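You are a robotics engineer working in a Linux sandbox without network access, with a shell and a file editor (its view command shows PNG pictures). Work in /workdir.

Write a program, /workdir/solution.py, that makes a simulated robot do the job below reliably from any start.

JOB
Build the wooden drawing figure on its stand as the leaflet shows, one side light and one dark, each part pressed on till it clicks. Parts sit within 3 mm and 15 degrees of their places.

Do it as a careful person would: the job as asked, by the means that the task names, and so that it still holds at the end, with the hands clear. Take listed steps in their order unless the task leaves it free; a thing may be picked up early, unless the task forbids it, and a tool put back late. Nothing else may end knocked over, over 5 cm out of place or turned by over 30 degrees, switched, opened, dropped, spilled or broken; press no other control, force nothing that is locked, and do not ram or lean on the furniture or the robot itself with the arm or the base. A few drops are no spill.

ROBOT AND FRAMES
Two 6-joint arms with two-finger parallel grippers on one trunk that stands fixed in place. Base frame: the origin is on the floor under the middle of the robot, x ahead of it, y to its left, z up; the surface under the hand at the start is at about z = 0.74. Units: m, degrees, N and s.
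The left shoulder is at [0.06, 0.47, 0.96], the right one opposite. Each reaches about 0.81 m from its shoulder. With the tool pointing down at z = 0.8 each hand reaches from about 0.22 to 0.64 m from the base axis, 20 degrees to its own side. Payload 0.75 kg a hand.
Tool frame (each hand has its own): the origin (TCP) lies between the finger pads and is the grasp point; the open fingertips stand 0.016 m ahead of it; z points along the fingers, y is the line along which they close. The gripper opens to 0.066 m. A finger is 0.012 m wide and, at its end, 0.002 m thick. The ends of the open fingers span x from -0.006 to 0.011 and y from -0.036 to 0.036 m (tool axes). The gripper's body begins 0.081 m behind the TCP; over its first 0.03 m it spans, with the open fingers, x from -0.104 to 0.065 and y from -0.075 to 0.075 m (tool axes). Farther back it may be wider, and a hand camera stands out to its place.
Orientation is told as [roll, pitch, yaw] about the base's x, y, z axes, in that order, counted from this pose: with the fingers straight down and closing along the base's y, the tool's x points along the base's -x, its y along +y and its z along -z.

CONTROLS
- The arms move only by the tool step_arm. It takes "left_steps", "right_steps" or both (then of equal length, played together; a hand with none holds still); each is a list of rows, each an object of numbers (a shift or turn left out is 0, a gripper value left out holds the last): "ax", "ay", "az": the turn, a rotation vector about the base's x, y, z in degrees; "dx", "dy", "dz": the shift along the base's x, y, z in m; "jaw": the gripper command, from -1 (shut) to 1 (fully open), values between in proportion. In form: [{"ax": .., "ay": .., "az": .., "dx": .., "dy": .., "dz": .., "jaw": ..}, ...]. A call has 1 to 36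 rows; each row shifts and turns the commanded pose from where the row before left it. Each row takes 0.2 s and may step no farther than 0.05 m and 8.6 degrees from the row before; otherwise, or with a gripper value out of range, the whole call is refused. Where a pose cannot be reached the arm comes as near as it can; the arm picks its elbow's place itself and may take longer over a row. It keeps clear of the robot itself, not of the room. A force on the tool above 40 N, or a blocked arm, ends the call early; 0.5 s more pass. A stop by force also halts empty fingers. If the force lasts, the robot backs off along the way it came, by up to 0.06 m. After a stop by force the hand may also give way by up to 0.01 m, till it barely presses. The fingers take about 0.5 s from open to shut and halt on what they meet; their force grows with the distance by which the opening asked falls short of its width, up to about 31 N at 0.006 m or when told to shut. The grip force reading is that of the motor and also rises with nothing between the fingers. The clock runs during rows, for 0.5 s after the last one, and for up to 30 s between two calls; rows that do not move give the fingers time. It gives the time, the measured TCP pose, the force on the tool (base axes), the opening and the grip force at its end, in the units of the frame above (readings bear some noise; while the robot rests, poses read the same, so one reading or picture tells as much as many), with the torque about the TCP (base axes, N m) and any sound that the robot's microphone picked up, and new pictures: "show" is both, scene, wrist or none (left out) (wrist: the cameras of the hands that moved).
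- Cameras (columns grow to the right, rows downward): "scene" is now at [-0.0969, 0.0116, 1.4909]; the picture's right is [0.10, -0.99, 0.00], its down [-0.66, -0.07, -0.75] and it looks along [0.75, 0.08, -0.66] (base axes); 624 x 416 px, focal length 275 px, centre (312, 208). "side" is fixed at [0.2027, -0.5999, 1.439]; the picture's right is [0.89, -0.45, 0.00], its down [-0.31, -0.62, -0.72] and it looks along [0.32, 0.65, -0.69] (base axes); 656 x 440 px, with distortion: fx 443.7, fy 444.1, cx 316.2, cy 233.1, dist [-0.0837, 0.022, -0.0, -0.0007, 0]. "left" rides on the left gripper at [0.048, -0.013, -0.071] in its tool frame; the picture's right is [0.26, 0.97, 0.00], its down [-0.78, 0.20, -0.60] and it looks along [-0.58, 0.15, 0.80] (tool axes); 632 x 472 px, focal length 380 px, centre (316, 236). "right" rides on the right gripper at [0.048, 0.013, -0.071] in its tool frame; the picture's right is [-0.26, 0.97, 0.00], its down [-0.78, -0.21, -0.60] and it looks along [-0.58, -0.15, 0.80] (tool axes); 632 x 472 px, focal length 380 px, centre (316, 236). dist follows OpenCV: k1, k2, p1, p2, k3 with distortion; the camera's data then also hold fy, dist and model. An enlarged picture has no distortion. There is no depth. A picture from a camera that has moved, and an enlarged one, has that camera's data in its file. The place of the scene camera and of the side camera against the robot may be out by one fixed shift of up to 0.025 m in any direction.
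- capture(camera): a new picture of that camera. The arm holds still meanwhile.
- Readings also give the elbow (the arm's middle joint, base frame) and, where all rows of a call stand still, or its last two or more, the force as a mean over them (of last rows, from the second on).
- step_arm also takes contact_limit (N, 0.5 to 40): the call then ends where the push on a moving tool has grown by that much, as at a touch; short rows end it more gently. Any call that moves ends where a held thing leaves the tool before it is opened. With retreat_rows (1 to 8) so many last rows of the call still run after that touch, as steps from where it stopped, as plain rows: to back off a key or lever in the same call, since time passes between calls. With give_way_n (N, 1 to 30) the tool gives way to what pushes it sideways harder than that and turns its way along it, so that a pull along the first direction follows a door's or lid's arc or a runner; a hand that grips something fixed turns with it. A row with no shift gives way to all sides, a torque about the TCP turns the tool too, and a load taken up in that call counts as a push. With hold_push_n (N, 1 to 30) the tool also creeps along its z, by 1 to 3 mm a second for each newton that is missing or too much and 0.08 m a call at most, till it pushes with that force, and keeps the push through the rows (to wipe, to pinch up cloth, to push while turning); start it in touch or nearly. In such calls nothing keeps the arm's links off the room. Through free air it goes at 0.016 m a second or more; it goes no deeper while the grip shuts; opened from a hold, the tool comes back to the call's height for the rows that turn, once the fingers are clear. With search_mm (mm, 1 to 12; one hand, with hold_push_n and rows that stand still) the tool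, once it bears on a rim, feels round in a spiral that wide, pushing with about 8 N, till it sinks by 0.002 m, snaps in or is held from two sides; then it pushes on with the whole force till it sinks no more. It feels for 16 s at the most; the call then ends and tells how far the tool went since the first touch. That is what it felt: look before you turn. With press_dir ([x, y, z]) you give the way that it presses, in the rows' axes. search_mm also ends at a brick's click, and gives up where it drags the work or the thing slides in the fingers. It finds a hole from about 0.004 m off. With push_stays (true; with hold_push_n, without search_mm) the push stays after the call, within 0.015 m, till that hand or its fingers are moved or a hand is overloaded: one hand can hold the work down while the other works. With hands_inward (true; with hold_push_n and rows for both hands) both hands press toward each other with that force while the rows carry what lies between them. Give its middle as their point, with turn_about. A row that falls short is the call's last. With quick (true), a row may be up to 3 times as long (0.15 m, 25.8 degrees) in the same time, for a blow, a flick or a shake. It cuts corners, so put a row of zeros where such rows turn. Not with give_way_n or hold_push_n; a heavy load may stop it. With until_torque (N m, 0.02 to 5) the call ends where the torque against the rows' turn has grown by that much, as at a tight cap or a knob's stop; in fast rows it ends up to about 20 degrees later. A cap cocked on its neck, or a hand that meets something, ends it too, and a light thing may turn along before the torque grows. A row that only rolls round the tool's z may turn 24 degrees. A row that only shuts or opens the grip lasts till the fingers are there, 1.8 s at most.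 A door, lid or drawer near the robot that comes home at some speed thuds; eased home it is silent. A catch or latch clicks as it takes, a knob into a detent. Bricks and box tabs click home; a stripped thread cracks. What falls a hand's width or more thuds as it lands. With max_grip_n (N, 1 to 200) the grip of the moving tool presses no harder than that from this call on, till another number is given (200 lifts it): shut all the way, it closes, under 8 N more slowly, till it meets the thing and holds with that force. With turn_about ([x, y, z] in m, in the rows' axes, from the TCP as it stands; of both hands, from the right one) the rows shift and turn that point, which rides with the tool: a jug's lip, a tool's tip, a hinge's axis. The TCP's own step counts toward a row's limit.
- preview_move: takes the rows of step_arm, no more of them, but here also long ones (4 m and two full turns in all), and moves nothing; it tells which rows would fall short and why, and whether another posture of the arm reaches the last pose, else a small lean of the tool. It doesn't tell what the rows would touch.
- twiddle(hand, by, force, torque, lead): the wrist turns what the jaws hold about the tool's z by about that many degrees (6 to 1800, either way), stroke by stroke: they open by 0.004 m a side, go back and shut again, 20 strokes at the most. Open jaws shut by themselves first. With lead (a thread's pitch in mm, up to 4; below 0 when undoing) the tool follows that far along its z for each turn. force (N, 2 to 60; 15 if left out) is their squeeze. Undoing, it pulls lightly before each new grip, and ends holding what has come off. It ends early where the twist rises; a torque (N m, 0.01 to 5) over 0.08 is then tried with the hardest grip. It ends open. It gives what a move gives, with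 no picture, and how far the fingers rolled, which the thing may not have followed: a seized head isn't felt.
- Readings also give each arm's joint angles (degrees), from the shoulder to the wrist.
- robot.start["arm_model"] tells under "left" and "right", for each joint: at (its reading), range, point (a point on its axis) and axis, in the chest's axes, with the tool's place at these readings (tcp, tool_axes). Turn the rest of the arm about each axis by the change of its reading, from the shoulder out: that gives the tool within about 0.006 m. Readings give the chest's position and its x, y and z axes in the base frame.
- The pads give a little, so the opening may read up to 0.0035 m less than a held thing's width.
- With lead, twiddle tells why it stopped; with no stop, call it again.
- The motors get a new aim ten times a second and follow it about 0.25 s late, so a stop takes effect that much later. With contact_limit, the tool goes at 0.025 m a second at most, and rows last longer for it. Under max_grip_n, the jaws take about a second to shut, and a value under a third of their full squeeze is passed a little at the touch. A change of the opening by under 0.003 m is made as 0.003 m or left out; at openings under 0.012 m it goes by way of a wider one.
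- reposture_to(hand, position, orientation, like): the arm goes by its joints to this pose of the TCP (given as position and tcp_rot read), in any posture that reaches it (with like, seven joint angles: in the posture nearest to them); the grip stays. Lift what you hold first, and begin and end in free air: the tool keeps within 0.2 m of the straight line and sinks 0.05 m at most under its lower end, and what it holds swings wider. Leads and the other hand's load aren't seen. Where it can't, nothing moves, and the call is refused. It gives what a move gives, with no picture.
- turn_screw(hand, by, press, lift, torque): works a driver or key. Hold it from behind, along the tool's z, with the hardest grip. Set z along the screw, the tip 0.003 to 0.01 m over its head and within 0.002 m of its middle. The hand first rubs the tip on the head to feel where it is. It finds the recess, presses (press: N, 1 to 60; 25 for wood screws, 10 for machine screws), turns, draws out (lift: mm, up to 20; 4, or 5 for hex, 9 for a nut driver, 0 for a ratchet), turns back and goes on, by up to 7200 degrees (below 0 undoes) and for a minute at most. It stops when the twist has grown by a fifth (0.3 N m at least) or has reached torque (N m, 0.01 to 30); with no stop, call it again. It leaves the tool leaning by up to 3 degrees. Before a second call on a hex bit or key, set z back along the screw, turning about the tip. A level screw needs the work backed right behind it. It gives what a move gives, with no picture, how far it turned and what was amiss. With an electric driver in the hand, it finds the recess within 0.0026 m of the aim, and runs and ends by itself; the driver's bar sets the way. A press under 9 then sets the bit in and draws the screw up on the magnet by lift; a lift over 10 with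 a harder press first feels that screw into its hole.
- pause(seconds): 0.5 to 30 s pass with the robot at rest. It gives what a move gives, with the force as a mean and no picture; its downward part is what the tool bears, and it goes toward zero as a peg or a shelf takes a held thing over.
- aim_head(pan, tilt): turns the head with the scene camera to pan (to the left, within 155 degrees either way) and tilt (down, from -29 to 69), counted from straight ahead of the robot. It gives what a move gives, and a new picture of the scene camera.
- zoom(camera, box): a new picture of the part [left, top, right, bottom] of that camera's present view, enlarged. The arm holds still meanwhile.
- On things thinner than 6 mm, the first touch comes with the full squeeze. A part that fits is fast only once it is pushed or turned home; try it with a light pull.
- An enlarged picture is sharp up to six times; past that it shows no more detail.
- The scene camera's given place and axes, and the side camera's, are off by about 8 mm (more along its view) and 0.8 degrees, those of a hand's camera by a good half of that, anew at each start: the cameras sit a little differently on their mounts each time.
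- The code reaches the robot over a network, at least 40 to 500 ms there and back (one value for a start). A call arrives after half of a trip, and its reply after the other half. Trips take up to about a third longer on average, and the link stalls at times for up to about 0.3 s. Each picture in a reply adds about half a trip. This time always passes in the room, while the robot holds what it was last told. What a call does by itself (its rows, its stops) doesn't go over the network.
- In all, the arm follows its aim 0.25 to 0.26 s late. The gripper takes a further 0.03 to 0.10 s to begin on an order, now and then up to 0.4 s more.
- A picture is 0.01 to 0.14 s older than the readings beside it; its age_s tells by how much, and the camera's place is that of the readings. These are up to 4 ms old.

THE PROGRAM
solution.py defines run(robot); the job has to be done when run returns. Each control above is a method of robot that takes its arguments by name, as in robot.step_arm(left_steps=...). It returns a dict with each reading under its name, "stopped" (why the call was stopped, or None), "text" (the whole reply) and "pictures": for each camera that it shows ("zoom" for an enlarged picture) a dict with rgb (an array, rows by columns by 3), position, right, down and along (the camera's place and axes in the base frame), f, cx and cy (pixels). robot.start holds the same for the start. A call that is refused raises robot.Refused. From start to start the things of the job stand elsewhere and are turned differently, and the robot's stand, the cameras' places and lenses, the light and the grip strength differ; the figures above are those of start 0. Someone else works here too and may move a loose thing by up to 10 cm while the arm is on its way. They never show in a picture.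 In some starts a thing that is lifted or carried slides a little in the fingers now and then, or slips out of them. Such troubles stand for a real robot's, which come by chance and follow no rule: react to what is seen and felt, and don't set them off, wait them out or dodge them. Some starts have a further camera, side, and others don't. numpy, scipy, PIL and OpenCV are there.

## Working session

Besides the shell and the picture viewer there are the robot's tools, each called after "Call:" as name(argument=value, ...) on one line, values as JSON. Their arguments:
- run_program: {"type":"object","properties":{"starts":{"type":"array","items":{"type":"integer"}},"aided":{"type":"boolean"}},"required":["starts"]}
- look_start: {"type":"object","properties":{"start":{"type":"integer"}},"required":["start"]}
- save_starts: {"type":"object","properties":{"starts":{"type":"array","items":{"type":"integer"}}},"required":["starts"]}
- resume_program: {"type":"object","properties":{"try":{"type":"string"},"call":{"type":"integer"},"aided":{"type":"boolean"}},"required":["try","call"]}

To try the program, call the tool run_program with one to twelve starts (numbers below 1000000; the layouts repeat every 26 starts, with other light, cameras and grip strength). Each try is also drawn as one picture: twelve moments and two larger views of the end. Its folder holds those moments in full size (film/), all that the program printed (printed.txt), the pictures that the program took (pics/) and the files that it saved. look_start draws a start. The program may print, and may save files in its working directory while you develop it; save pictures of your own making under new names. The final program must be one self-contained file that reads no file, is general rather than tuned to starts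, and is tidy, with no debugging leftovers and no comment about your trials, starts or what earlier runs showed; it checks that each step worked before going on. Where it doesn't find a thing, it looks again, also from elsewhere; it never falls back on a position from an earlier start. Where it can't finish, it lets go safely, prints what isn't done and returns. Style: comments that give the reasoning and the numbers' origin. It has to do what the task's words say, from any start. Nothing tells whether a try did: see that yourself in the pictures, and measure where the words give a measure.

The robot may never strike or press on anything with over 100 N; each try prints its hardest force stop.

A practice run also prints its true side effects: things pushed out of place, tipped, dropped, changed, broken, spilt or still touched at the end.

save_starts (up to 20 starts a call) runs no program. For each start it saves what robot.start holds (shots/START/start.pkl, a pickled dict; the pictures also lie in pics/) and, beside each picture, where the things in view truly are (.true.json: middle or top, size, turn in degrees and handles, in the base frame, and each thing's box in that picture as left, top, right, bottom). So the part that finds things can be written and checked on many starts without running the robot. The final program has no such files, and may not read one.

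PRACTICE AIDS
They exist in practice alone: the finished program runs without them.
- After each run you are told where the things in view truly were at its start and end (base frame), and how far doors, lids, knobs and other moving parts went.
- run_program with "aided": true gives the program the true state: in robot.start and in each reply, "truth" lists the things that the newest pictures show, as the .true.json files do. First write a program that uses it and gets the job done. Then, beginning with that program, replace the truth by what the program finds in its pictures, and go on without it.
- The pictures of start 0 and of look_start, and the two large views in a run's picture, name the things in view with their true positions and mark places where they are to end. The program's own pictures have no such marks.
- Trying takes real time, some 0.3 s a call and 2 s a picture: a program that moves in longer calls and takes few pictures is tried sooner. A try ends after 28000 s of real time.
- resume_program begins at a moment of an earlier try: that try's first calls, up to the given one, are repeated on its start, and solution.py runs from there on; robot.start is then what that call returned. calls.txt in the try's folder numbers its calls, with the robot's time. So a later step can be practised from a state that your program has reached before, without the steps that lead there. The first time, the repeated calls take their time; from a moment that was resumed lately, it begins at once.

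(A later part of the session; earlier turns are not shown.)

```bash
cd /workdir && cat src/g_cell.py src/h_job.py
```

```text
# ---------------------------------------------------------------------------
# Seeing and moving among the things
# ---------------------------------------------------------------------------

class Cell:
    """The robot and what it knows of the table.

    Things are kept in one frame, that of the scene camera's survey. Each hand picture tells anew where
    that hand is in it, so that the arms' own errors drop out.
    """

    def __init__(self, robot):
        self.link = Link(robot)
        self.arms = [Arm(self.link, "left"), Arm(self.link, "right")]
        # The things by name, and the names of those that are in their places, the stand first.
        self.things, self.built = {}, []
        self.board, self.clutter, self.hints = None, np.zeros((0, 3)), np.zeros((0, 3))
        self.scene, self.scene_fix = None, np.eye(4)
        # By name: the grips tried on a thing where it lies, and how often it was put down. Names of
        # the parts that will stay in reach beside the figure, and of those that the last survey missed.
        self.spent, self.moved = collections.defaultdict(list), collections.Counter()
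        self.in_reach, self.lost = set(), set()
        # Finds that didn't bear a closer look.
        self.decoys = []

    @property
    def figure(self):
        return [self.things[name] for name in self.built]

    @property
    def loose(self):
        return [thing for thing in self.things.values() if thing not in self.figure]

    @property
    def to_do(self):
        return [name for name in ORDER if name not in self.built]

    @property
    def missing(self):
        return [name for name in SHAPES if name not in [*self.things, *(arm.load.name for arm in self.arms if arm.load)]]

    def forget(self, name):
        self.decoys.append(self.things.pop(name))

    def figure_slack(self, shifts, turns):
        """The stand slides on the board under a push of some 5 N, with all that is on it."""
        return Slack(self.figure, self.things["stand"].T, (shifts, shifts, 0.3), (0.1, 0.1, turns))

    def obstacles(self, *but):
        """What stands on the table. An arm that is left out has the other arm in its way, too."""
        others = [other.cloud() for other in self.arms if other not in but and any(arm in but for arm in self.arms)]
        return Obstacles(self.board, [thing for thing in self.things.values() if thing not in but],
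                         np.vstack([self.clutter, *others]))

    def other(self, arm):
        return self.arms[arm is self.arms[0]]

    def home(self, arm):
        """A pose that leaves the whole table in the scene camera's view and the other arm free."""
        return shift(*arm.shoulder + (0.22, 0.04 * arm.side, 0.1)) @ ry(np.pi)

    def travel(self, arm, T):
        """Takes a hand to T through free air, after the other one has gone home."""
        self.park(self.other(arm))
        self.go(arm, T)

    def park(self, arm):
        if gap(arm.where(), self.home(arm))[0] > 0.05:
            self.go(arm, self.home(arm))

    def go(self, arm, T):
        obstacles, goal = self.obstacles(arm), arm.joints(T, anyhow=True)
        route = obstacles.route(arm, goal, 0.025) or obstacles.route(arm, goal, 0.01)
        if route is None:
            raise Setback(f"the {arm.name} arm has no clear way")
        path, before = [], arm.q
        for q in route:
            arm.recall(q)
            q = arm.joints(arm.reading(arm.tool(q)), anyhow=True)
            # A row at rest keeps the trailing arm from cutting the corner.
            path += [q + arm.lag(q, np.sign(q - before))] * 2
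            before = q
        # Under the stand's weight, fast joints rub so hard that it reads as a blow.
        arm.drive(path, 0.45 if arm.weight else 1)

    def calibrate(self, arm, picture):
        """Finds where a hand's camera sits from the fingertips in its picture. Tells whether these showed."""
        view = View(picture)
        view.T = arm.mount.copy()
        tips = Thing("fingertips", np.eye(4), fingers(round(arm.opening, 4), 4))
        fit([view], [tips], [Slack([view], view.T, (3, 3, 5), 0.3)], (9, 7, 5, 4, 3, 2, 1, 0.7))
        log("calibrated", arm.name, tips.score, (view.T[:3, 3] - arm.mount[:3, 3]) / MM)
        if tips.score > 0.35:
            arm.camera = view.T
        return tips.score > 0.35

    def scene_view(self, box):
        view = View(self.link("zoom", camera="scene", box=[float(edge) for edge in box])["pictures"]["zoom"])
        view.T = self.scene_fix @ view.T
        return view

    def scene_zoom(self, point, times=6):
        """An enlarged scene picture around a point."""
        size = self.scene.size / times
        corner = np.clip(self.scene.project(apply(inv(self.scene_fix), point))[0] - size / 2, 0, self.scene.size - size)
        return self.scene_view([*corner, *corner + size])

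    def scene_tiles(self):
        """Enlarged scene pictures that cover the table, at about 1.5 pixels a millimetre."""
        size, views = self.scene.size / 5.2, []
        x, y = np.meshgrid(*(np.linspace(low, high, 30) for low, high in AREA + [[0.02, -0.02], [0.04, -0.04]]))
        pixels = self.scene.project(np.column_stack([x.ravel(), y.ravel(), np.full(x.size, FLOOR)]))[0]

        def corners(values, span, limit):
            low, high = max(values.min(), 0), min(values.max(), limit)
            return np.clip(np.linspace(low, high - span, int(np.ceil((high - low) / span / 0.97))), 0, limit - span)

        for top in corners(pixels[:, 1], size[1], self.scene.size[1]):
            band = pixels[(pixels[:, 1] >= top) & (pixels[:, 1] <= top + size[1])]
            views += [self.scene_view([left, top, left + size[0], top + size[1]])
                      for left in corners(band[:, 0], size[0], self.scene.size[0])]
        return views

    def begin(self):
        """Measures the cameras, finds board and parts, and brings the survey's frame onto the arms'."""
        firsts = [(arm, arm.T, self.link.start["pictures"][arm.name]) for arm in self.arms]
        for arm, T, picture in firsts:
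            self.calibrate(arm, picture)
            arm.anchor(arm.joints(self.home(arm)))
        for pan, tilt in ((0, 50), (15, 45), (-15, 55)):
            self.scene = View(self.link("aim_head", pan=pan, tilt=tilt)["pictures"]["scene"])
            views = self.scene_tiles()
            if board := TopView(views).find_board():
                self.board, board.things = board, self.things
                break
        else:
            raise Setback("the kit's board is not in sight")
        before = views[0].T
        level(views, self.board)
        self.scene_fix = views[0].T @ inv(before)
        self.survey(views)
        offsets = []
        for arm, T, picture in firsts:
            view, hand, shown = self.look(arm, 0.06, picture)
            if len(shown) > 2:
                offsets.append(arm.off * (1, 1, 0))
                if self.missing:
                    self.take_stock(TopView([view], [hand]))
            arm.note_pose(arm.tool(arm.aim))
        if offsets:
            back = shift(*-np.mean(offsets, axis=0))
            for thing in [self.board, *self.things.values()]:
                thing.T = back @ thing.T
            self.clutter, self.scene_fix = apply(back, self.clutter), back @ self.scene_fix
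            for arm in self.arms:
                arm.off, arm.sightings = apply(back, arm.off), []
        if self.missing:
            self.seek(self.missing)

    def take_stock(self, top):
        """Checks the loose things against a view from above, and seeks all others in what is left over."""
        sure = self.figure
        shows = top.seen & (sum((top.cover(thing) for thing in sure), np.zeros(top.seen.shape)) == 0)
        unseen, doubtful = [], []
        for thing in [thing for thing in self.things.values() if thing not in sure]:
            mask, T = top.cover(thing) > 0, thing.T
            if shows[mask].sum() <= 0.75 * mask.sum():
                unseen.append(thing)
            elif top.judge(thing, self.board, [other for other in self.things.values() if other is not thing], (3, 2, 1.5, 1)) > CONVINCING:
                sure = sure + [thing]
            else:
                thing.T = T
                doubtful.append(thing)
        held = [arm.load for arm in self.arms if arm.load]
        sought = [name for name in SHAPES if name not in [thing.name for thing in sure + held]]
        found = top.find(sought, self.board, sure + unseen, self.decoys)
        for thing in unseen:
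            # A thing that is believed to lie out of view only gives way to a clear find.
            if thing.name in found and found[thing.name].merit < max(CONVINCING, thing.merit - 0.1):
                del found[thing.name]
        for thing in doubtful:
            if top.likeness(thing) < 0.3 or any(np.linalg.norm(other.centre - thing.centre) < 0.012 for other in found.values()):
                del self.things[thing.name]
        self.things.update(found)
        log("stock", "doubtful", [t.name for t in doubtful], *[f"{n}:{t.merit:.2f}" for n, t in found.items()], "MISSING", self.missing)

    def follow_figure(self):
        """Finds the figure in a scene picture if it has been pushed. Gives that picture's view."""
        start, tried = [thing.T for thing in self.figure], []
        at = self.figure[0].centre
        view = self.scene_zoom((at + self.figure[-1].centre) / 2, 3)
        screens = self.loose + [Thing("body", arm.where(), HAND_BODY + fingers(round(arm.opening, 2))) for arm in self.arms]
        for yaw in (None, 0, 15, -15, 35, -35):
            if yaw is not None:
                slack = self.figure_slack(10, 10)
                slack.move(np.r_[0, 0, 0, 0, 0, yaw * DEG])
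                pixel = view.project(at + search([view], self.figure, [], self.figure, 0.11))[0]
                slack.move(np.r_[(view.on_plane(pixel, at[2]) - at) @ slack.hinge[:3, :3], 0, 0, 0])
            fit([view], self.figure, [self.figure_slack(5, 8), Slack([view], shift(*at), 0.3, 0.3)], (6, 4, 3, 2, 1.5, 1), screens)
            tried.append((mean_score(self.figure), [thing.T for thing in self.figure]))
            log("figure", view, self.figure, screens, yaw, tried[-1][0], self.figure[0].T[:3, 3] / MM, rotvec(self.figure[0].T) / DEG)
            for thing, T in zip(self.figure, start):
                thing.T = T
            if tried[-1][0] > 0.55:
                break
        score, poses = max(tried, key=lambda entry: entry[0])
        # Small differences are left to the closer looks.
        if score > 0.45 and np.any(np.greater(gap(poses[0], start[0]), (4 * MM, 4 * DEG))):
            for thing, T in zip(self.figure, poses):
                thing.T = T
        return view

    def check_figure(self):
        """Forgets parts that have come off the figure."""
        view = self.follow_figure()
        fit([view], self.figure, [Slack([view], shift(*self.figure[0].centre), 4, 0.5)], (4, 3, 2, 1.5, 1), self.loose)
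        log("check", view, self.figure, self.loose)
        for thing in self.figure[:0:-1] * int(mean_score(self.figure) > 0.4):
            if thing.seen > 25 and thing.score < 0.2 and not any(thing.name in bearers_of(name) for name in self.built):
                self.built.remove(thing.name)
                del self.things[thing.name]
        self.link.snaps = min(self.link.snaps, len(self.built) - 1)

    def survey(self, views=None):
        """Takes stock with the scene camera. Notes where missing parts may be: unexplained wood, or behind the figure."""
        if not views:
            for arm in self.arms:
                self.park(arm)
        top = TopView(views or self.scene_tiles())
        if len(self.built) > 1:
            self.check_figure()
        else:
            # A bare stand is sought anew, as its outline alone doesn't tell its turn.
            self.built.clear()
            self.things.pop("stand", None)
        self.take_stock(top)
        self.lost = set(self.missing)
        self.clutter = top.clutter(self.board, self.things.values())
        left = top.wood > 0.5
        for thing in self.loose:
            left &= cv2.dilate(top.cover(thing), np.ones((7, 7))) == 0
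        self.hints = top.grid[left & (self.board.inside(top.grid) > -0.1)][::20]

    def seek(self, names):
        """Looks for things from close above, all over the table, the likeliest spots first."""
        spots = np.array([(x, y, FLOOR) for x in (0.34, 0.57) for y in (-0.38, -0.19, 0, 0.19, 0.38)])
        spots[:, :2] += RANDOM.uniform(-0.03, 0.03, (len(spots), 2))
        last = {decoy.name: decoy.centre for decoy in self.decoys if decoy.name in names}
        spots, self.hints = np.vstack([*last.values(), spots]), np.vstack([self.hints, *list(last.values()) * 50])
        ways = np.array([(x, y, z) for x in (-0.14, -0.07, 0) for y in (-0.08, 0, 0.08) for z in (0.24, 0.3)])
        while len(spots) and set(names) & set(self.missing):
            near = np.linalg.norm(spots[:, None] - self.hints, axis=2) < 0.13
            best = near.sum(1).argmax()
            arm = self.arms[int(spots[best, 1] < 0)]
            T = self.obstacles().vantage(arm, spots[best], ways, 15 * np.linalg.norm(ways[:, :2], axis=1))
            spots, self.hints = np.delete(spots, best, 0), self.hints[~near[best]]
            if T is not None:
                self.park(self.other(arm))
                view, hand, _ = self.look_from(arm, T, 0.03)
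                self.take_stock(TopView([view], [hand]))

    def seek_on_base(self, name):
        """Looks at the stand's base from either side, low enough for a part on it to show its shaded flanks."""
        for arm in self.arms:
            ways = 0.2 * unit([(x, arm.side * y, z) for x in (-1, -0.4) for y in (0.4, 1) for z in (0.7, 1)])
            T = self.obstacles().vantage(arm, self.things["stand"].T[:3, 3] + 0.02 * UP, ways, 10 * ways[:, 2])
            if T is not None and name not in self.things:
                self.park(self.other(arm))
                view, hand, _ = self.look_from(arm, T, 0.03)
                if thing := find_on_base(view, name, self.board, [hand, *self.things.values()], self.decoys):
                    self.things[name] = thing

    def look_from(self, arm, T, reach):
        """Takes an empty hand to T and looks. Wide open, its fingers hide least."""
        if arm.opening < STROKE - 3 * MM:
            arm.jaws(STROKE)
        self.go(arm, T)
        return self.look(arm, reach)

    def hand_view(self, arm, picture=None):
        """A picture from a hand, and that hand as a thing, both where the hand is believed to be."""
        view = View(picture or self.link("capture", camera=arm.name)["pictures"][arm.name])
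        arm.note_pose(view.T @ inv(arm.mount))
        hand = Thing("hand", arm.where(), fingers(round(arm.opening, 3)))
        view.T = hand.T @ arm.camera
        return view, hand

    def look(self, arm, reach, picture=None):
        """Finds a hand's place, and that of the things near it, from its picture.

        The hand may be off by about reach. Gives the picture's view, the hand, and the things that showed.
        """
        view, hand = self.hand_view(arm, picture)
        screens = [hand] + ([Thing(arm.load.name, hand.T @ arm.grip)] if arm.load else [])
        rig = [view, *screens]
        things = [thing for thing in self.things.values() if view.holds(view.project(thing.centre)[0], -20)
                  and 0.03 < view.project(thing.centre)[1] < view.T[2, 3] - TABLE + 0.25]
        before = {thing: thing.T for thing in things + self.figure}
        slack = Slack(rig, hand.T, max(2, reach / MM / 3), 2.5 if reach else 1)
        if reach:
            slack.move(np.r_[search([view], things, [], rig, reach) @ hand.T[:3, :3], 0, 0, 0])
            fit([view], things + [self.board], [slack], (10, 8, 6, 5, 4, 3), screens)
        # Board, figure and parts share out what they disagree.
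        free = [lying_slack(thing, 2.5, 5) for thing in things if thing not in self.figure]
        free.append(Slack([self.board], self.board.T, (1.5, 1.5, 0.01), (0.001, 0.001, 0.2)))
        if self.figure:
            free.append(self.figure_slack(1.5, 1))
        fit([view], things + [self.board], [slack] + free, (4, 3, 2, 1.5, 1) if reach else (3, 2, 1.5, 1), screens)
        for thing in things:
            if (len(facets(thing)) > 1 and thing.seen > 20 and view.project(thing.centre)[1] < 0.22
                    and np.linalg.norm(lean(thing)) < 18 * DEG):
                tell_facet(view, thing, [*screens, *(other for other in things if other is not thing)])
        shown = [thing for thing in things if thing.score > 0.45]
        kept = shown + (self.figure if set(self.figure) & set(shown) else [])
        for thing, T in before.items():
            if thing not in kept:
                thing.T = T
            elif thing not in self.figure:
                self.board.bear(thing, view.T[:3, 3])
        if shown:
            arm.seen_at(hand.T)
        log("look", arm.name, view, things + [self.board], screens, arm.off / MM, rotvec(arm.askew) / DEG)
        return view, hand, shown
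# ---------------------------------------------------------------------------
# What to carry where
# ---------------------------------------------------------------------------

# The stand's turn: toes toward the robot, the light side at the left arm.
FACING = rz(-np.pi / 2)


class Foreman(Cell):
    """Chooses the next carry."""

    chosen_site = None

    @property
    def site(self):
        """The stand's pose under the figure."""
        return self.things["stand"].T if self.built else self.chosen_site

    def choose_site(self):
        """Where the stand is to be: on a flat floor, between the arms, with few parts to clear away."""
        stand = self.things["stand"]
        spots = np.array([(x, y, 0) for x in np.arange(0.36, 0.53, 0.01) for y in np.arange(-0.1, 0.11, 0.01)] + [stand.T[:3, 3]])
        spots[:, 2] = self.board.floor(spots)
        pins = KDTree(apply(self.board.T, [(u * MM, v * MM, 0) for u, v in BOARD_PINS])).query(spots)[0]
        inside = self.board.inside(spots)
        costs = ((spots[:, 0] - 0.43) / 0.04) ** 2 + (spots[:, 1] / 0.04) ** 2
        for thing in self.loose:
            costs += CARRY * self.blocks(thing, spots)
        fair = np.where((pins > 0.065) & ((inside > 0.05) | (inside < -0.068)), costs, np.inf)[:-1]
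        askew = gap(stand.T, FACING)[1]
        if askew < 15 * DEG and stand.T[2, 2] > np.cos(3 * DEG) and not -0.056 < inside[-1] < 0.04 and costs[-1] < fair.min() + CARRY:
            return stand.T
        return shift(*spots[fair.argmin()]) @ FACING

    def distance(self, thing, spots):
        return KDTree(apply(thing.T, skin(thing.name, 8 * MM))[:, :2]).query(spots[..., :2])[0]

    def blocks(self, thing, spots):
        """Whether a part lies where the stand's base would be, with 8 mm to spare."""
        return (self.distance(thing, spots) < 0.063) & (thing.name != "stand")

    def planner(self, name, ahead=False, rough=False):
        """The planner for a part. Ahead: with the figure as it will be at that part's turn."""
        thing, coming = self.things[name], self.to_do[:self.to_do.index(name)]
        now = later = self.obstacles(thing)
        if coming:
            things = [other for other in now.things if other.name not in coming]
            later = Obstacles(self.board, things + [Thing(n, self.site @ seat_of(n)) for n in coming], self.clutter)
        return Planner(self.arms, thing, (self.site @ seat_of(name))[None], later if ahead else now, self.spent, later, rough)

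    def detour(self, name, keep_off=(), rough=False):
        """The best step that puts a thing down somewhere better. The oftener it was moved, the wider the search."""
        plan, kind = self.planner(name, rough=rough), kind_of(name)
        yaws = [rz(yaw * DEG) for yaw in range(0, 360, 30)]
        if name == "stand":
            # Each carry is to leave less of a turn for the next.
            options = [(self.site @ yaw, gap(yaw, np.eye(4))[1] / (20 * DEG)) for yaw in yaws]
        else:
            spots = plan.obstacles.free_spots(plan.thing, [self.site[:3, 3], *keep_off], 3 + 2 * min(self.moved[name], 2))
            # Slim parts would topple if they were stood up. A part that leans may be set down leaning, and left to tip back.
            ways = [(way, 0) for way in RESTS[name][:-1]] + [(RESTS[name][-1], 2 * (kind == "chest"))] * (kind in ("foot", "hips", "chest"))
            if np.linalg.norm(lean(plan.thing)) > 12 * DEG:
                ways.append((grounded(name, pose(plan.starts[0, :3, :3])), 5))
            options = [(shift(*spot) @ yaw @ way, cost + more) for spot, cost in spots for way, more in ways for yaw in yaws]
        step = plan.by_way_of(*map(np.array, zip(*options)), 2 + self.moved[name]) if options else None
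        if (step is None or step.cost > 22) and not rough and name != "stand":
            return self.detour(name, keep_off, rough=True)
        return step

    def next_step(self, name):
        """The next carry toward getting a thing to its place: which thing, and how."""
        if name == "stand":
            for thing in self.loose:
                if self.blocks(thing, self.site[:3, 3]) and (step := self.detour(thing.name)):
                    return thing.name, step
        step = self.planner(name).direct()
        if step and step.cost < CARRY + 2:
            return name, step
        options = [(step.cost, name, step)] if step else []
        if step := self.detour(name):
            options.append((step.cost + CARRY * max(1, self.moved[name]), name, step))
        if min([option[0] for option in options], default=np.inf) > 25:
            options += self.clearings(name)
        if not options:
            self.forget(name)
            raise Setback(f"no hand can take the {name}")
        return min(options, key=lambda option: option[0])[1:]

    def clearings(self, name):
        """Carries that take another part out of this one's way, with the cost of the whole."""
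        thing, options = self.things[name], []
        goal = apply(self.site @ seat_of(name), thing.middle)
        near = {other.name: min(np.linalg.norm(other.centre - at) for at in (thing.centre, goal))
                for other in self.loose if other is not thing}
        for other in sorted((other for other in near if near[other] < 0.16), key=near.get)[:5]:
            kept = self.things.pop(other)
            step = self.planner(name).direct()
            rest = step.cost if step else CARRY + step.cost if (step := self.detour(name)) else np.inf
            self.things[other] = kept
            if rest < 25 and (step := self.detour(other, [thing.centre])):
                options.append((rest + CARRY * (1 + self.moved[other]) + min(step.cost, 10), other, step))
                break
        return options

    def hemmed_in(self):
        """A loose part that the growing figure would put out of the hands' reach, and a carry that takes it away."""
        for thing in self.loose:
            behind = thing.centre[0] > self.site[0, 3] + 0.1 and abs(thing.centre[1]) < 0.2
            if (behind or self.distance(thing, self.site[:3, 3]) < 0.17) and thing.name not in (*+self.moved, *self.in_reach, "stand"):
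                step = self.planner(thing.name, ahead=True).direct()
                if step and step.cost < 2 * CARRY:
                    self.in_reach.add(thing.name)
                elif step := self.detour(thing.name):
                    return thing.name, step
        return None, None
```

```bash
cd /workdir && cat src/d_arm.py src/z_debug.py e10.py
```

```text
# ---------------------------------------------------------------------------
# The arms
# ---------------------------------------------------------------------------

# Link lengths, from robot.start["arm_model"]: elbow offset, upper arm, forearm, wrist to TCP.
ELBOW, UPPER, FORE, HAND = 0.0595, 0.3, 0.3, 0.1998
# The joints' limits, and the ranges used in plans. In these the wrist always bends the same way and
# the elbow never straightens, so that no path crosses a singular posture.
LIMITS = np.radians([[-175, 175], [-104, 70], [2, 178], [-175, 175], [-105, 126], [-175, 175]])
RANGES = np.radians([[-168, 168], [-95, 69], [27, 173], [-168, 168], [19, 120], [-168, 168]])
# The joints' stiffness (N m a radian), from how far they yield to a known load.
STIFFNESS = np.array([230, 185, 230, 60, 75, 40])
# The widest opening, and the one under which the fingers are empty (the 5 mm rod reads as little as 2 mm).
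STROKE, EMPTY = 0.066, 1 * MM


class Setback(Exception):
    """A step didn't work; the message says what was seen or felt."""


class Link:
    """Calls the robot's controls, and counts how many more joints are heard to snap home than to pop loose."""

    def __init__(self, robot):
        self.robot, self.start, self.snaps = robot, robot.start, 0

    def __call__(self, control, **arguments):
        try:
            reply = getattr(self.robot, control)(**arguments)
        except self.robot.Refused as refusal:
            raise Setback(f"{control} was refused ({refusal})") from refusal
        heard = str(reply.get("heard"))
        self.snaps += heard.count("snap") - heard.count("pop")
        return reply


def axis_turns(axis, angles):
    """Rotation matrices about the y (1) or z (2) axis."""
    i, j = (axis + 1) % 3, (axis + 2) % 3
    out = np.zeros(np.shape(angles) + (3, 3))
    out[..., axis, axis] = 1
    out[..., i, i] = out[..., j, j] = np.cos(angles)
    out[..., j, i] = np.sin(angles)
    out[..., i, j] = -np.sin(angles)
    return out


class Arm:
    """One arm. Its commanded pose is tracked as joint angles (aim), beside the read ones (q)."""

    def __init__(self, link, name):
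        self.link, self.name = link, name
        self.side = 1 if name == "left" else -1
        self.shoulder = np.add(link.start["chest position"], link.start["arm_model"][name]["point"][1])
        self.note(link.start)
        # Where the last move was to take the joints, and what has been learnt of their sag.
        self.aim, self.goal, self.trim = self.q, self.q, np.zeros(6)
        # The camera's pose on the tool as it is given, and as it is measured.
        self.lens = View(link.start["pictures"][name])
        self.mount = self.camera = inv(self.T) @ self.lens.T
        # What the pictures add to the read pose: a shift (base axes) and a turn (tool axes).
        self.off, self.askew = np.zeros(3), np.eye(4)
        self.sightings = []
        # Whether a stop has left the command unknown; and the poses beyond which the robot wouldn't go.
        self.adrift, self.barred = False, []
        # The thing held, its pose in the tool's frame, its weight, and the tool's pose where it was taken.
        self.load, self.grip, self.weight, self.source = None, None, 0.0, None

    def note(self, reply):
        """Takes over this arm's readings."""
        key = self.name + "_"
        rot = Rotation.from_euler("xyz", reply[key + "tcp_rot"], degrees=True).as_matrix() * [-1, 1, -1]
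        self.note_pose(pose(rot, reply[key + "position"]))
        self.opening = reply[key + "finger_gap"]
        self.force = np.array(reply.get(key + "mean force", reply[key + "force"]))
        return reply

    def note_pose(self, T):
        self.T, self.q = T, self.joints(T, anyhow=True)

    def where(self):
        """Where the tool is believed to be."""
        return shift(*self.off) @ self.T @ self.askew

    def reading(self, T):
        """What the tool's pose reads when it is at T."""
        return shift(*-self.off) @ T @ inv(self.askew)

    def seen_at(self, T):
        self.off = T[:3, 3] - self.T[:3, 3]
        self.askew = turn(rotvec(inv(self.T) @ T))
        self.sightings.append(np.r_[self.q, self.off, rotvec(self.askew)])

    def recall(self, q):
        """Expects the tool to be off as it was seen to be in like postures."""
        if self.sightings:
            seen = np.array(self.sightings)
            weights = (np.linalg.norm((seen[:, :6] - q) * (1, 1, 1, 1, 1, 0.3), axis=1) + 0.2) ** -6
            mean = np.average(seen[:, 6:], axis=0, weights=weights)
            self.off, self.askew = mean[:3], turn(mean[3:])

    def links(self, q):
        """The elbows, wrists and tool poses at these joint angles."""
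        q = np.moveaxis(np.asarray(q), -1, 0)
        rot = axis_turns(2, -self.side * q[0]) @ axis_turns(1, q[1])
        elbow = self.shoulder + rot @ [ELBOW, 0, UPPER]
        rot = rot @ axis_turns(1, q[2])
        wrist = elbow + rot[..., 2] * FORE
        rot = rot @ axis_turns(2, -self.side * q[3]) @ axis_turns(1, q[4]) @ axis_turns(2, -self.side * q[5])
        T = np.zeros(q.shape[1:] + (4, 4))
        T[..., :3, :3], T[..., :3, 3], T[..., 3, 3] = rot, wrist + rot[..., 2] * HAND, 1
        return elbow, wrist, T

    def tool(self, q):
        return self.links(q)[2]

    def cloud(self):
        """Points on hand, load and forearm."""
        pieces = [*HAND_BODY, *fingers(round(self.opening, 2))]
        corners = [piece.points for piece in pieces] + ([apply(self.grip, self.load.points[::20])] if self.load else [])
        local = np.vstack([(points[:, None] * share + points * (1 - share)).reshape(-1, 3) for points in corners for share in (0.25, 0.5)])
        elbow, wrist, _ = self.links(self.q)
        around = np.vstack([np.eye(3), -np.eye(3)]) * 0.04
        local = local[np.unique(np.round(local / 0.012), axis=0, return_index=True)[1]]
        return np.vstack([apply(self.where(), local), (np.linspace(elbow, wrist, 12)[:, None] + around).reshape(-1, 3)])

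    def joints(self, T, anyhow=False):
        """The joint angles for tool poses; NaN where they are out of range."""
        x, y, z = np.moveaxis(T[..., :3, 3] - HAND * T[..., :3, 2] - self.shoulder, -1, 0)
        upper, kink = np.hypot(ELBOW, UPPER), np.arctan2(ELBOW, UPPER)
        bend = np.arccos(np.clip((x * x + y * y + z * z - upper ** 2 - FORE ** 2) / (2 * upper * FORE), -1, 1))
        heading = np.arctan2(y, x)
        lift = np.arctan2(np.hypot(x, y), z) - np.arctan2(FORE * np.sin(bend), upper + FORE * np.cos(bend)) - kink
        rest = axis_turns(1, -lift - bend - kink) @ axis_turns(2, -heading) @ T[..., :3, :3]
        q = np.stack([-self.side * heading, lift, bend + kink,
                      -self.side * np.arctan2(rest[..., 1, 2], rest[..., 0, 2]),
                      np.arccos(np.clip(rest[..., 2, 2], -1, 1)),
                      -self.side * np.arctan2(rest[..., 2, 1], -rest[..., 2, 0])], -1)
        inside = ((q >= RANGES[:, 0]) & (q <= RANGES[:, 1])).all(-1, keepdims=True)
        return q if anyhow else np.where(inside, q, np.nan)

    def slopes(self, q, at=(0, 0, 0)):
        """How a point on the tool shifts for each radian of each joint (a column each)."""
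        return ((self.tool(q + np.eye(6) * 1e-5) - self.tool(q))[:, :3] @ np.r_[at, 1]).T / 1e-5

    def lag(self, q, way):
        """How far the command has to lead each joint that comes to rest at q, going this way (-1, 0, 1).

        Gravity sags shoulder and elbow, and friction grows with the same load (both measured by
        stepping the joints to and fro).
        """
        elbow, wrist, T = self.links(q)
        out = unit((wrist - self.shoulder) * [1, 1, 0])
        reach = (0.7 * wrist + 0.3 * T[:3, 3] - self.shoulder) @ out
        fore = (0.7 * wrist + 0.3 * T[:3, 3] - elbow) @ out
        levers = self.slopes(q)[2]
        sag = np.array([0, -2.35 * reach, -1.9 * fore, 2.8 * levers[3], 2.3 * levers[4], 0])
        play = np.array([0.3, 0.1 + 1.35 * reach, 0.2 + 1.1 * fore, 0.16, 0.14, 0.28])
        return (sag + way * play) * DEG + self.trim + levers * self.weight / STIFFNESS

    def thrust(self, q, at):
        """How much further the command has to lead to push down with a newton, without twist, at a point (tool frame)."""
        return -self.slopes(q, at)[2] / STIFFNESS

    def rows(self, path, pace):
        """Rows that take the command along straight lines in joint space."""
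        out = []
        for q0, q1 in zip([self.aim] + path, path):
            probe = self.tool(np.linspace(q0, q1, 9))
            far, turned = 8 * np.max([gap(A, B) for A, B in zip(probe, probe[1:])], axis=0)
            count = int(max(far / 0.04, max(turned, np.abs(q1 - q0).max()) / (7 * DEG)) / pace) + 1
            poses = self.tool(np.linspace(q0, q1, count + 1))
            for A, B in zip(poses, poses[1:]):
                step = np.r_[B[:3, 3] - A[:3, 3], rotvec(B @ inv(A)) / DEG]
                out.append(dict(zip(("dx", "dy", "dz", "ax", "ay", "az"), step.tolist())))
        return out

    def step(self, rows, **options):
        reply = self.note(self.link("step_arm", **{self.name + "_steps": rows}, **options))
        # A row that falls short ends the call, too. Either leaves the command where the arm got to.
        if reply["stopped"] or "out of reach" in reply["text"]:
            self.aim, self.adrift = self.q, True
            self.barred += [self.T] * ("would meet" in reply["text"])
            raise Setback(f"the {self.name} arm was stopped ({reply['stopped'] or 'out of reach'})")

    def drive(self, path, pace=1.0):
        """Takes the command through these joint angles."""
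        path = list(np.clip(path, LIMITS[:, 0] + 0.3 * DEG, LIMITS[:, 1] - 0.3 * DEG))
        rows = self.rows(path, pace)
        for first in range(0, len(rows), 36):
            self.step(rows[first:first + 36])
        self.aim = path[-1]

    def anchor(self, q):
        """Sets the command to q outright. Needed after calls that move it by themselves; in free air only."""
        T = self.tool(q)
        rot = Rotation.from_matrix(T[:3, :3] * [-1, 1, -1]).as_euler("xyz", degrees=True)
        self.note(self.link("reposture_to", hand=self.name, position=T[:3, 3].tolist(), orientation=rot.tolist(),
                            like=np.insert(q / DEG, 2, 0).tolist()))
        self.aim, self.adrift = q, False

    def slide(self, goals, pace, turning=1):
        """Goes through joint angles that lie close together.

        A joint that turns back first has to take up its friction. That is done on the spot, or else
        the joints would set off one after the other and swing the tool some millimetres aside. A joint
        that is to stay is aimed at the middle of its friction, where it sticks.
        """
        path, q = [], self.q
        for self.goal in goals:
            way = np.sign(self.goal - q) * (np.abs(self.goal - q) > 0.02 * DEG) * turning
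            lead = self.lag(self.goal, way)
            path += [q + lead, self.goal + lead]
            q = self.goal
        self.drive(path, pace)
        # Each call scatters by 0.1 to 0.3 degrees a joint, so little of one miss is taken for a steady one.
        # A miss of over 4 mm comes from a touch.
        if gap(self.T, self.tool(q))[0] < 4 * MM:
            self.trim = np.clip(self.trim + 0.15 * np.abs(way) * np.clip(q - self.q, -0.4 * DEG, 0.4 * DEG), -0.5 * DEG, 0.5 * DEG)

    def reach(self, *poses, pace=0.4):
        """Takes the tool through poses that lie close together. It ends within a millimetre or two."""
        self.slide([self.joints(self.reading(T), anyhow=True) for T in poses], pace)

    def nudge(self, at, goal, above, slop):
        """Moves a point on the tool so that the shoulder's lift alone will take it down to a goal, from this far above.

        Only joints that are off by more than the slop (mm: across, along that way) turn; the fewer
        do, the less the tool scatters. Tells whether none had to.
        """
        slopes = self.slopes(self.q, at)[:, :3]
        miss = goal - apply(self.where(), at)
        change = np.linalg.solve(slopes, miss)
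        change *= np.abs(change) * np.linalg.norm(np.cross(slopes.T, unit(slopes[:, 1])), axis=1) > slop[0] * MM
        rise = (miss - slopes @ change)[2] + above
        if not change.any() and abs(rise) < slop[1] * MM:
            return True
        change[1] = rise / slopes[2, 1]
        self.slide([np.r_[self.q[:3] + change, self.goal[3:]]], 0.25, (1, 1, 1, 0, 0, 0))
        return False

    def settle(self, at, goal, above, slop):
        return any(self.nudge(at, goal, above, slop) for _ in range(7))

    def jaws(self, opening):
        self.step([{"jaw": float(np.clip(2 * opening / STROKE - 1, -1, 1))}])

    def shut(self, force=200):
        """Closes the fingers with this force. Under 8 N they go slowly, so that a part settles between them."""
        self.step([{"jaw": -1}, {}] + [{}] * (force < 8), max_grip_n=force)
import pickle, time, sys, re
np.set_printoptions(precision=2, suppress=True, linewidth=200)
_N = [0]; _T0 = time.time(); _CALLS = [0]; _TRUTH = {}; _LOG = open('log.txt', 'w'); _RAW = open('raw.txt', 'w')
def _draw(v, things, screens=()):
    im = np.clip(v.rgb[:, :, ::-1], 0, 255).astype(np.uint8).copy()
    o = Outline(v, things, screens)
    if len(o.places):
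        d, s = o.find(.0008)
        for p, a, b, sc in zip(o.pixels, d, s, o.scale):
            cv2.circle(im, tuple(np.round(p * 8).astype(int)), 7, (255, 255, 0) if b > .3 and abs(a) < max(.0005, 1 / sc) else (255, 0, 255), -1, cv2.LINE_AA, 3)
    return im
def _short(n): return ''.join(w[:2] for w in n.split()) if 'fore' not in n else n[:2] + 'fa'
def log(*words):
    out = []; words = list(words)
    while words:
        w = words.pop(0)
        if isinstance(w, View):
            things, screens = words.pop(0), words.pop(0); _N[0] += 1
            im = _draw(w, things, screens); cv2.putText(im, '%d' % _N[0], (5, 30), 0, 1, (0, 255, 255), 2)
            cv2.imwrite('d%03d.jpg' % _N[0], im)
            pickle.dump((_CALLS[0], w.T, [(t.name, t.T) for t in things], [(t.name, t.T) for t in screens]), open('d%03d.pkl' % _N[0], 'wb'))
            out.append('d%03d' % _N[0] + ' ' + ' '.join('%s:%.2f' % (_short(t.name), t.score) for t in things if t.seen > 10))
        elif isinstance(w, (float, np.floating)): out.append('%.2f' % w)
        elif isinstance(w, np.ndarray): out.append('[' + ' '.join('%.1f' % x for x in w.ravel()) + ']')
        else: out.append(str(w))
    print('c%d %ds %dp' % (_CALLS[0], time.time() - _T0, time.process_time()), *out, file=_LOG, flush=True)
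class Spy:
    def __init__(s, robot): s._r = robot; s.start = robot.start; s.Refused = robot.Refused
    def __getattr__(s, n):
        def f(**k):
            r = getattr(s._r, n)(**k); _CALLS[0] += 1
            for t in r.get('truth', []): _TRUTH[t['name']] = t
            print('#%d' % _CALLS[0], n, {a: ('%d rows' % len(b), np.round(np.sum([[w.get(x, 0) for x in ('dx', 'dy', 'dz')] for w in b], 0), 4).tolist(), b[-1].get('jaw')) if a.endswith('steps') else b for a, b in k.items()}, '\n' + r['text'], file=_RAW, flush=True)
            extra = [l for l in r['text'].split('\n') if not re.match(r'((left|right) joints allow a turn about the tool.s z of|time_s|(left|right)_(position|tcp_rot|force|mean force|moment|mean moment|finger_gap|grasp_force|joint angles|elbow)|chest (position|axes)|head pan, tilt):', l)]
            if n in ('step_arm', 'reposture_to') and (r['stopped'] or extra): log('reply', n, r['stopped'], extra)
            return r
        return f
import ctypes, glob, os
cv2.setNumThreads(1)
for _f in glob.glob(os.path.dirname(np.__file__) + '/../*.libs/*openblas*'):
    for _n in ('scipy_openblas_set_num_threads64_', 'scipy_openblas_set_num_threads'):
        try: getattr(ctypes.CDLL(_f), _n)(1)
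        except Exception: pass
class _P(pickle.Pickler):
    def persistent_id(s, o):
        if isinstance(o, type) and globals().get(o.__name__) is o: return ('cls', o.__name__)
        if isinstance(o, Spy): return ('robot', 0)
        if isinstance(o, list) and o and isinstance(o[0], Piece):
            for n, p in SHAPES.items():
                if p is o: return ('shape', n)
def dump(c):
    with open('state%04d.pkl' % _CALLS[0], 'wb') as f: _P(f).dump(c)
def restore(path, robot):
    class U(pickle.Unpickler):
        def persistent_load(s, p): return globals()[p[1]] if p[0] == 'cls' else SHAPES[p[1]] if p[0] == 'shape' else robot
    return U(open(path, 'rb')).load()
RESUME = None
STOP = None
_advance, _run = Worker.advance, run
class _Quit(Exception): pass
def _adv(c):
    dump(c)
    if STOP and STOP(c): raise _Quit
    _advance(c)
Worker.advance = _adv
_log = log; _SET = [0]
def log(*w):
    _log(*w)
    if w and isinstance(w[0], str) and w[0] == 'SETBACK':
        _SET[0] += 1; print('  at call', _CALLS[0])
        if _SET[0] > 6: raise _Quit
def run(robot):
    import traceback
    spy = Spy(robot)
    try:
        if RESUME:
            c = restore('/workdir/runs/%s/state%04d.pkl' % RESUME, spy); _CALLS[0] = RESUME[1]
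            c.build(); print(c.to_do, c.unlatched())
        else: _run(spy)
    except _Quit: pass
    except Exception: print(traceback.format_exc()[-700:])
    print(_CALLS[0], 'calls', int(time.time() - _T0), 's')
```

```bash
cd /workdir && cat src/c_vision.py
```

```text
# ---------------------------------------------------------------------------
# Pictures and outline fitting
# ---------------------------------------------------------------------------

def ramp(value, low, high):
    return np.clip((value - low) / (high - low), 0, 1)


def woodness(rgb):
    """How much colours look like either wood.

    Both woods have red over blue by 0.45 to 0.7 (log); board, table, paper and gripper stay under
    0.3. The woods' green is 0.1 to 0.45 over their blue; in yellow things it is more, in pink ones less.
    """
    r, g, b = np.moveaxis(np.log(rgb + 8), -1, 0)
    return ramp(r - b, 0.22, 0.42) * ramp(r - g, 0.02, 0.12) * ramp(g - b, 0.68, 0.55) * ramp(g - b, -0.04, 0.05)


class View:
    """A picture with its camera. T is the camera's pose (x right, y down, z along)."""

    def __init__(self, picture):
        rot = np.column_stack([picture[k] for k in ("right", "down", "along")])
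        self.T = pose(Rotation.from_matrix(rot).as_matrix(), picture["position"])
        self.f = picture["f"]
        # The given centre counts from the picture's corner, array indices from the first pixel's middle.
        self.centre = np.array([picture["cx"], picture["cy"]]) - 0.5
        self.rgb = cv2.GaussianBlur(picture["rgb"].astype(np.float32), (0, 0), 0.8)
        self.size = np.array(self.rgb.shape[1::-1])
        self.wood = woodness(self.rgb).astype(np.float32)

    def project(self, points):
        """Pixels and depths of points."""
        local = apply(inv(self.T), points)
        depth = np.maximum(local[..., 2], 0.005)
        return local[..., :2] / depth[..., None] * self.f + self.centre, depth

    def ray(self, pixels):
        pixels = np.asarray(pixels, float)
        local = np.concatenate([(pixels - self.centre) / self.f, np.ones(pixels.shape[:-1] + (1,))], -1)
        return local @ self.T[:3, :3].T

    def on_plane(self, pixels, z):
        ray = self.ray(pixels)
        return self.T[:3, 3] + ray * ((z - self.T[2, 3]) / ray[..., 2:])

    def holds(self, pixels, border=0):
        return ((pixels > border) & (pixels < self.size - 1 - border)).all(-1)


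def sample(image, pixels):
    pixels = pixels.astype(np.float32)
    return cv2.remap(image, pixels[..., 0], pixels[..., 1], cv2.INTER_LINEAR, borderMode=cv2.BORDER_REPLICATE)


class Hull:
    """The outline of one piece of a thing in a view."""

    def __init__(self, view, thing, piece):
        self.thing, self.piece = thing, piece
        points = apply(thing.T, piece.points)
        pixels, depth = view.project(points)
        self.low, self.high = pixels.min(0), pixels.max(0)
        self.shows = depth.max() > 0.02 and (self.high > 0).all() and (self.low < view.size).all()
        self.ahead = depth.min() > 0.01
        self.index = cv2.convexHull(pixels.astype(np.float32), returnPoints=False)[:, 0]
        self.points, self.corners, self.depth = points[self.index], pixels[self.index], depth[self.index]
        self.edges = np.roll(self.corners, -1, 0) - self.corners
        self.normals = unit(self.edges[:, ::-1] * [1, -1])
        self.offsets = (self.normals * self.corners).sum(1)
        self.eye = apply(inv(thing.T), view.T[:3, 3])

    def outside(self, pixels):
        """How far pixels lie outside (below 0: inside)."""
        return (pixels @ self.normals.T - self.offsets).max(1)

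    def hides(self, points):
        """Whether points that show within the outline lie behind every face that looks at the camera."""
        planes = self.piece.planes
        planes = planes[planes[:, :3] @ self.eye + planes[:, 3] > 0]
        return (apply(inv(self.thing.T), points) @ planes[:, :3].T + planes[:, 3] < -0.05 * MM).all(1)

    def walk(self, spacing):
        """Points spaced evenly along the outline, with their edges' numbers and shares along these."""
        lengths = np.linalg.norm(np.roll(self.points, -1, 0) - self.points, axis=1)
        ends = np.cumsum(lengths)
        way = np.arange(spacing / 2, ends[-1], max(spacing, ends[-1] / 200))
        edge = np.searchsorted(ends, way)
        share = 1 - (ends[edge] - way) / lengths[edge]
        return self.points[edge] + share[:, None] * (np.roll(self.points, -1, 0) - self.points)[edge], edge, share


class Outline:
    """Points on the visible outlines of things in a view, one every 1.5 mm. Screens only hide."""

    def __init__(self, view, things, screens=()):
        self.view = view
        hulls = [Hull(view, thing, piece) for thing in [*things, *screens] for piece in thing.pieces]
        hulls = [hull for hull in hulls if hull.shows and (hull.ahead or hull.thing.name != "body")]
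        found = [(np.zeros((0, 3)), np.zeros((0, 2)), np.zeros(0, int))]
        for k, hull in enumerate(hulls):
            if hull.thing in things and hull.ahead:
                places, edge, _ = hull.walk(1.5 * MM)
                found.append((places, hull.normals[edge], np.full(len(edge), k)))
        places, normals, source = map(np.concatenate, zip(*found))
        stuff = np.array([hull.piece.stuff for hull in hulls] + [""])[source]
        owner = np.array([things.index(hull.thing) if hull.thing in things else -1 for hull in hulls] + [-1])[source]
        pixels, depth = view.project(places)
        keep = view.holds(pixels, 4)
        for k, hull in enumerate(hulls):
            # Edges within 0.7 mm of what may hide them can't be told from its own.
            margin = max(1.5, 0.7 * MM * view.f / hull.depth.mean()) * (2 if hull.thing in screens else 1)
            near = np.flatnonzero(keep & (source != k) & (pixels > hull.low - margin).all(1)
                                  & (pixels < hull.high + margin).all(1))
            if not len(near):
                continue
            out = hull.outside(pixels[near])
            own = owner[near] == (things.index(hull.thing) if hull.thing in things else -1)
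            seam = own & (stuff[near] == hull.piece.stuff) & (hull.outside(pixels[near] + normals[near]) < 1)
            inside = places[near].copy()
            rim = out > -1
            if rim.any():
                inward = unit(hull.corners.mean(0) - pixels[near[rim]]) * (out[rim, None] + 1.5) * 1.5
                inside[rim] = view.T[:3, 3] + view.ray(pixels[near[rim]] + inward) * depth[near[rim], None]
            keep[near[seam | ((out < np.where(own, 0, margin)) & hull.hides(inside))]] = False
        self.places, self.pixels, self.normals = places[keep], pixels[keep], normals[keep]
        self.stuff, self.owner, self.scale = stuff[keep], owner[keep], view.f / depth[keep]

    def edges(self, way):
        """How strong, and how like the expected one, an edge is at these distances (pixels) along each normal."""
        step = way[1] - way[0]
        inset, span = max(2, int(round(2 / step))), max(1, int(round(1 / step)))
        way = way[0] + np.arange(-inset, len(way) + inset) * step
        line = self.pixels[:, None] + way[None, :, None] * self.normals[:, None]
        side = self.normals[:, None, ::-1] * [1, -1] * max(1.2, step / 2)
        rgb = sum(sample(self.view.rgb, line + k * side) for k in (-1, 0, 1)) / 3
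        wood = sample(self.view.wood, line)
        at = np.arange(inset, len(way) - inset)
        inner, outer = np.log(rgb[:, at - inset] + 8), np.log(rgb[:, at + inset] + 8)
        strength = np.linalg.norm(rgb[:, at + span] - rgb[:, at - span], axis=2)
        strength /= (rgb[:, at - inset] + rgb[:, at + inset]).mean(2) / 2 + 30
        more = np.moveaxis(inner - outer, 2, 0)
        wood_in, wood_out = wood[:, at - inset], wood[:, at + inset]
        # Wood has to lie inside its edge, with something less red outside or, if it is dark, paler.
        wooden = wood_in * np.maximum(0.25, np.maximum(1 - wood_out, ramp(more[0] - more[2], 0.08, 0.25)))
        like = {"light": wooden * ramp(inner[..., 0], 3.9, 4.4),
                "dark": np.maximum(wooden * ramp(more[0], 1.0, 0.6), wood_in * ramp(-more[0], 0.2, 0.5)),
                "cream": ramp(more[2], 0.05, 0.25),
                "metal": 0.5 * (1 - 0.8 * wood_in),
                "black": ramp(-more[1], 0.15, 0.6) * ramp(inner[..., 1], 4.6, 4.2),
                "board": ramp(more[2] - more[1], 0.03, 0.1) * (1 - wood_out)}
        likeness = sum((self.stuff == stuff)[:, None] * value for stuff, value in like.items())
        return strength, cv2.blur(likeness.astype(np.float32), (3, 1))

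    def find(self, reach):
        """The nearest fitting edge within reach (m) of each point: how far out it lies (m), and how sure that is."""
        reach = np.maximum(reach * self.scale, 2.5)
        step = max(0.5, np.median(reach) / 14)
        way = np.arange(-1, 2 * int(np.median(reach) * 1.3 / step) + 2) * step
        way -= way.mean()
        strength, likeness = self.edges(way)
        rank = np.sqrt(strength) * likeness * np.exp(-0.5 * (way / reach[:, None]) ** 2)
        rows = np.arange(len(reach))
        best = rank[:, 1:-1].argmax(1) + 1
        sure = ramp(rank[rows, best], 0.04, 0.35)
        for _ in range(2):
            uphill = np.stack([strength[rows, best + k] for k in (-1, 0, 1)]).argmax(0) - 1
            best = np.clip(best + uphill, 1, len(way) - 2)
        before, peak, after = (strength[rows, best + k] for k in (-1, 0, 1))
        fine = np.clip(0.5 * (after - before) / np.maximum(2 * peak - before - after, 1e-6), -1, 1)
        return (way[best] + fine * step) / self.scale, sure * ramp(peak, 0.03, 0.12)

    def slopes(self):
        """How far the points move along their normals for each metre that they are shifted."""
        local = apply(inv(self.view.T), self.places)
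        along = -(self.normals * local[:, :2]).sum(1) / local[:, 2]
        return np.column_stack([self.normals, along]) @ self.view.T[:3, :3].T


class Slack:
    """One way in which poses may be wrong: the members move together about a hinge, by these sigmas."""

    def __init__(self, members, hinge, shifts, turns):
        self.members, self.hinge = members, hinge
        self.sigma = np.r_[np.broadcast_to(shifts, 3) * MM, np.broadcast_to(turns, 3) * DEG]
        self.used = np.zeros(6)

    def move(self, step):
        change = self.hinge @ shift(*step[:3]) @ turn(step[3:]) @ inv(self.hinge)
        for member in self.members:
            member.T = change @ member.T
        self.hinge = shift(*(self.hinge[:3, :3] @ step[:3])) @ self.hinge
        self.used = self.used + step


def fit(views, things, slacks, reaches, screens=()):
    """Takes up the slacks so that the things' outlines lie on the pictures' edges.

    Each round looks for edges within the next of the reaches (mm). Leaves in each thing the share
    of its outline that found its edge (score), and gives the covariance of the slacks.
    """
    prior = np.diag(np.concatenate([slack.sigma for slack in slacks]) ** -2)
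    known = prior
    for reach in np.multiply(reaches, MM):
        rows = []
        for view in views:
            line = Outline(view, things, screens)
            if not len(line.places):
                continue
            g = line.slopes()
            columns = []
            for slack in slacks:
                sign = np.array([thing in slack.members for thing in things])[line.owner] * 1.0 - (view in slack.members)
                lever = np.cross(line.places - slack.hinge[:3, 3], g)
                columns += [sign[:, None] * (part @ slack.hinge[:3, :3]) for part in (g, lever)]
            rows.append((np.hstack(columns), *line.find(reach), line.scale, line.owner))
        if not rows:
            break
        J, miss, sure, scale, owner = map(np.concatenate, zip(*rows))
        # Edges are good to 0.4 pixels and shapes to 0.15 mm, but their errors hold over three points or so.
        noise = np.hypot(0.4 / scale, 0.15 * MM)
        spread = np.maximum(reach / 3, 1.5 * noise)
        used = np.concatenate([slack.used for slack in slacks])
        step = np.zeros(len(used))
        for _ in range(4):
            weight = sure / (1 + ((miss - J @ step) / spread) ** 2) ** 2 / (3 * np.maximum(noise, reach / 6) ** 2)
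            known = J.T @ (J * weight[:, None]) + prior
            step = np.linalg.solve(known, J.T @ (weight * miss) - prior @ used)
        for slack, share in zip(slacks, step.reshape(-1, 6)):
            slack.move(share)
        agree = np.minimum(2 * sure, 1) * np.exp(-0.5 * ((miss - J @ step) / (2 * noise)) ** 2)
        for k, thing in enumerate(things):
            mine = owner == k
            thing.score, thing.seen = agree[mine].sum() / (mine.sum() + 3), mine.sum()
    return np.linalg.inv(known)


def fit_or_search(views, things, slacks, reaches, screens, clues, reach):
    """Fits as things stand, and again after shifting the first slack's members to where the clues (things) show best.

    A search may be misled by look-alikes, and a fit by edges nearby; the one with more outline on edges is kept.
    """
    found = search(views, clues, [*screens, *(thing for thing in things if thing not in clues)], slacks[0].members, reach)
    members, tried = [*things, *(member for slack in slacks for member in slack.members)], []
    start = [vars(member).copy() for member in members]
    for first in [ORIGIN] + [found] * int(np.linalg.norm(found) > 1.5 * MM):
        for member, state in zip(members, start):
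            vars(member).update(state)
        fresh = [copy.copy(slack) for slack in slacks]
        fresh[0].move(np.r_[first @ fresh[0].hinge[:3, :3], 0, 0, 0])
        fit(views, things, fresh, reaches, screens)
        tried.append((sum((thing.score - 0.3) * thing.seen for thing in things), [vars(member).copy() for member in members]))
    log("hypotheses", found / MM, *[entry[0] for entry in tried])
    for member, state in zip(members, max(tried, key=lambda entry: entry[0])[1]):
        vars(member).update(state)


def mean_score(things):
    return np.average([thing.score for thing in things], weights=[thing.seen + 1 for thing in things])


def matches(line, wooden, shifts):
    """How well these points of an outline would lie on wooden edges after each of these shifts."""
    view = line.view
    wooden = wooden[::len(wooden) // 400 + 1]
    # Work at about a pixel a millimetre.
    shrink = min(1.0, 1000 / np.median(line.scale[wooden]))
    rgb, wood = (cv2.resize(image, None, fx=shrink, fy=shrink, interpolation=cv2.INTER_AREA) for image in (view.rgb, view.wood))
    middle = line.places[wooden].mean(0)
    offsets = np.round(np.clip((view.project(middle + shifts)[0] - view.project(middle)[0]) * shrink, -200, 200)).astype(int)
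    level = rgb.mean(2) + 30
    across, down = (cv2.Sobel(rgb, -1, k, 1 - k) / 4 for k in (1, 0))
    r = np.abs(offsets).max()
    total = np.zeros((2 * r + 1, 2 * r + 1), np.float32)
    bins = np.round(np.arctan2(*line.normals[wooden].T[::-1]) / (np.pi / 6)).astype(int) % 12
    for k in set(bins):
        c, s = np.cos(k * np.pi / 6), np.sin(k * np.pi / 6)
        inner, outer = (cut(wood, (round(side * 2 * c), round(side * 2 * s)), wood.shape[::-1]) for side in (-1, 1))
        edge = np.minimum(np.linalg.norm(c * across + s * down, axis=2) / level, 0.25) * inner * (1 - 0.65 * outer)
        edge = np.pad(cv2.GaussianBlur(edge, (0, 0), 1.3), r + 1)
        for u, v in np.round((line.pixels[wooden[bins == k]] + 0.5) * shrink + 0.5).astype(int):
            total += edge[v:v + 2 * r + 1, u:u + 2 * r + 1]
    return total[offsets[:, 1] + r, offsets[:, 0] + r] / np.sqrt(len(wooden))


def search(views, things, screens, members, reach):
    """The shift of the members (things and views), up to reach, that lays outlines best on wooden edges. One view tells no depth."""
    lines = []
    for view in views:
        moving = [thing for thing in things if (thing in members) != (view in members)]
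        line = Outline(view, moving, [*screens, *(thing for thing in things if thing not in moving)])
        if len(wooden := np.flatnonzero(np.isin(line.stuff, ("light", "dark")))) >= 15:
            lines.append((line, wooden, -1 if view in members else 1))
    if not lines:
        return ORIGIN
    way = np.arange(-reach, reach, MM)
    shifts = np.stack(np.meshgrid(way, way, way if len(lines) > 1 else 0), -1).reshape(-1, 3) @ lines[0][0].view.T[:3, :3].T
    total = sum(matches(line, wooden, sign * shifts) for line, wooden, sign in lines) + 1e-6
    return shifts[(total * np.exp(-0.3 * (shifts ** 2).sum(1) / reach ** 2)).argmax()]


def cut(image, corner, size):
    """A window (column, row; width, height) of a map, with zeros beyond its border."""
    return cv2.warpAffine(image, np.float32([[1, 0, -corner[0]], [0, 1, -corner[1]]]), (int(size[0]), int(size[1])),
                          flags=cv2.INTER_NEAREST)
```

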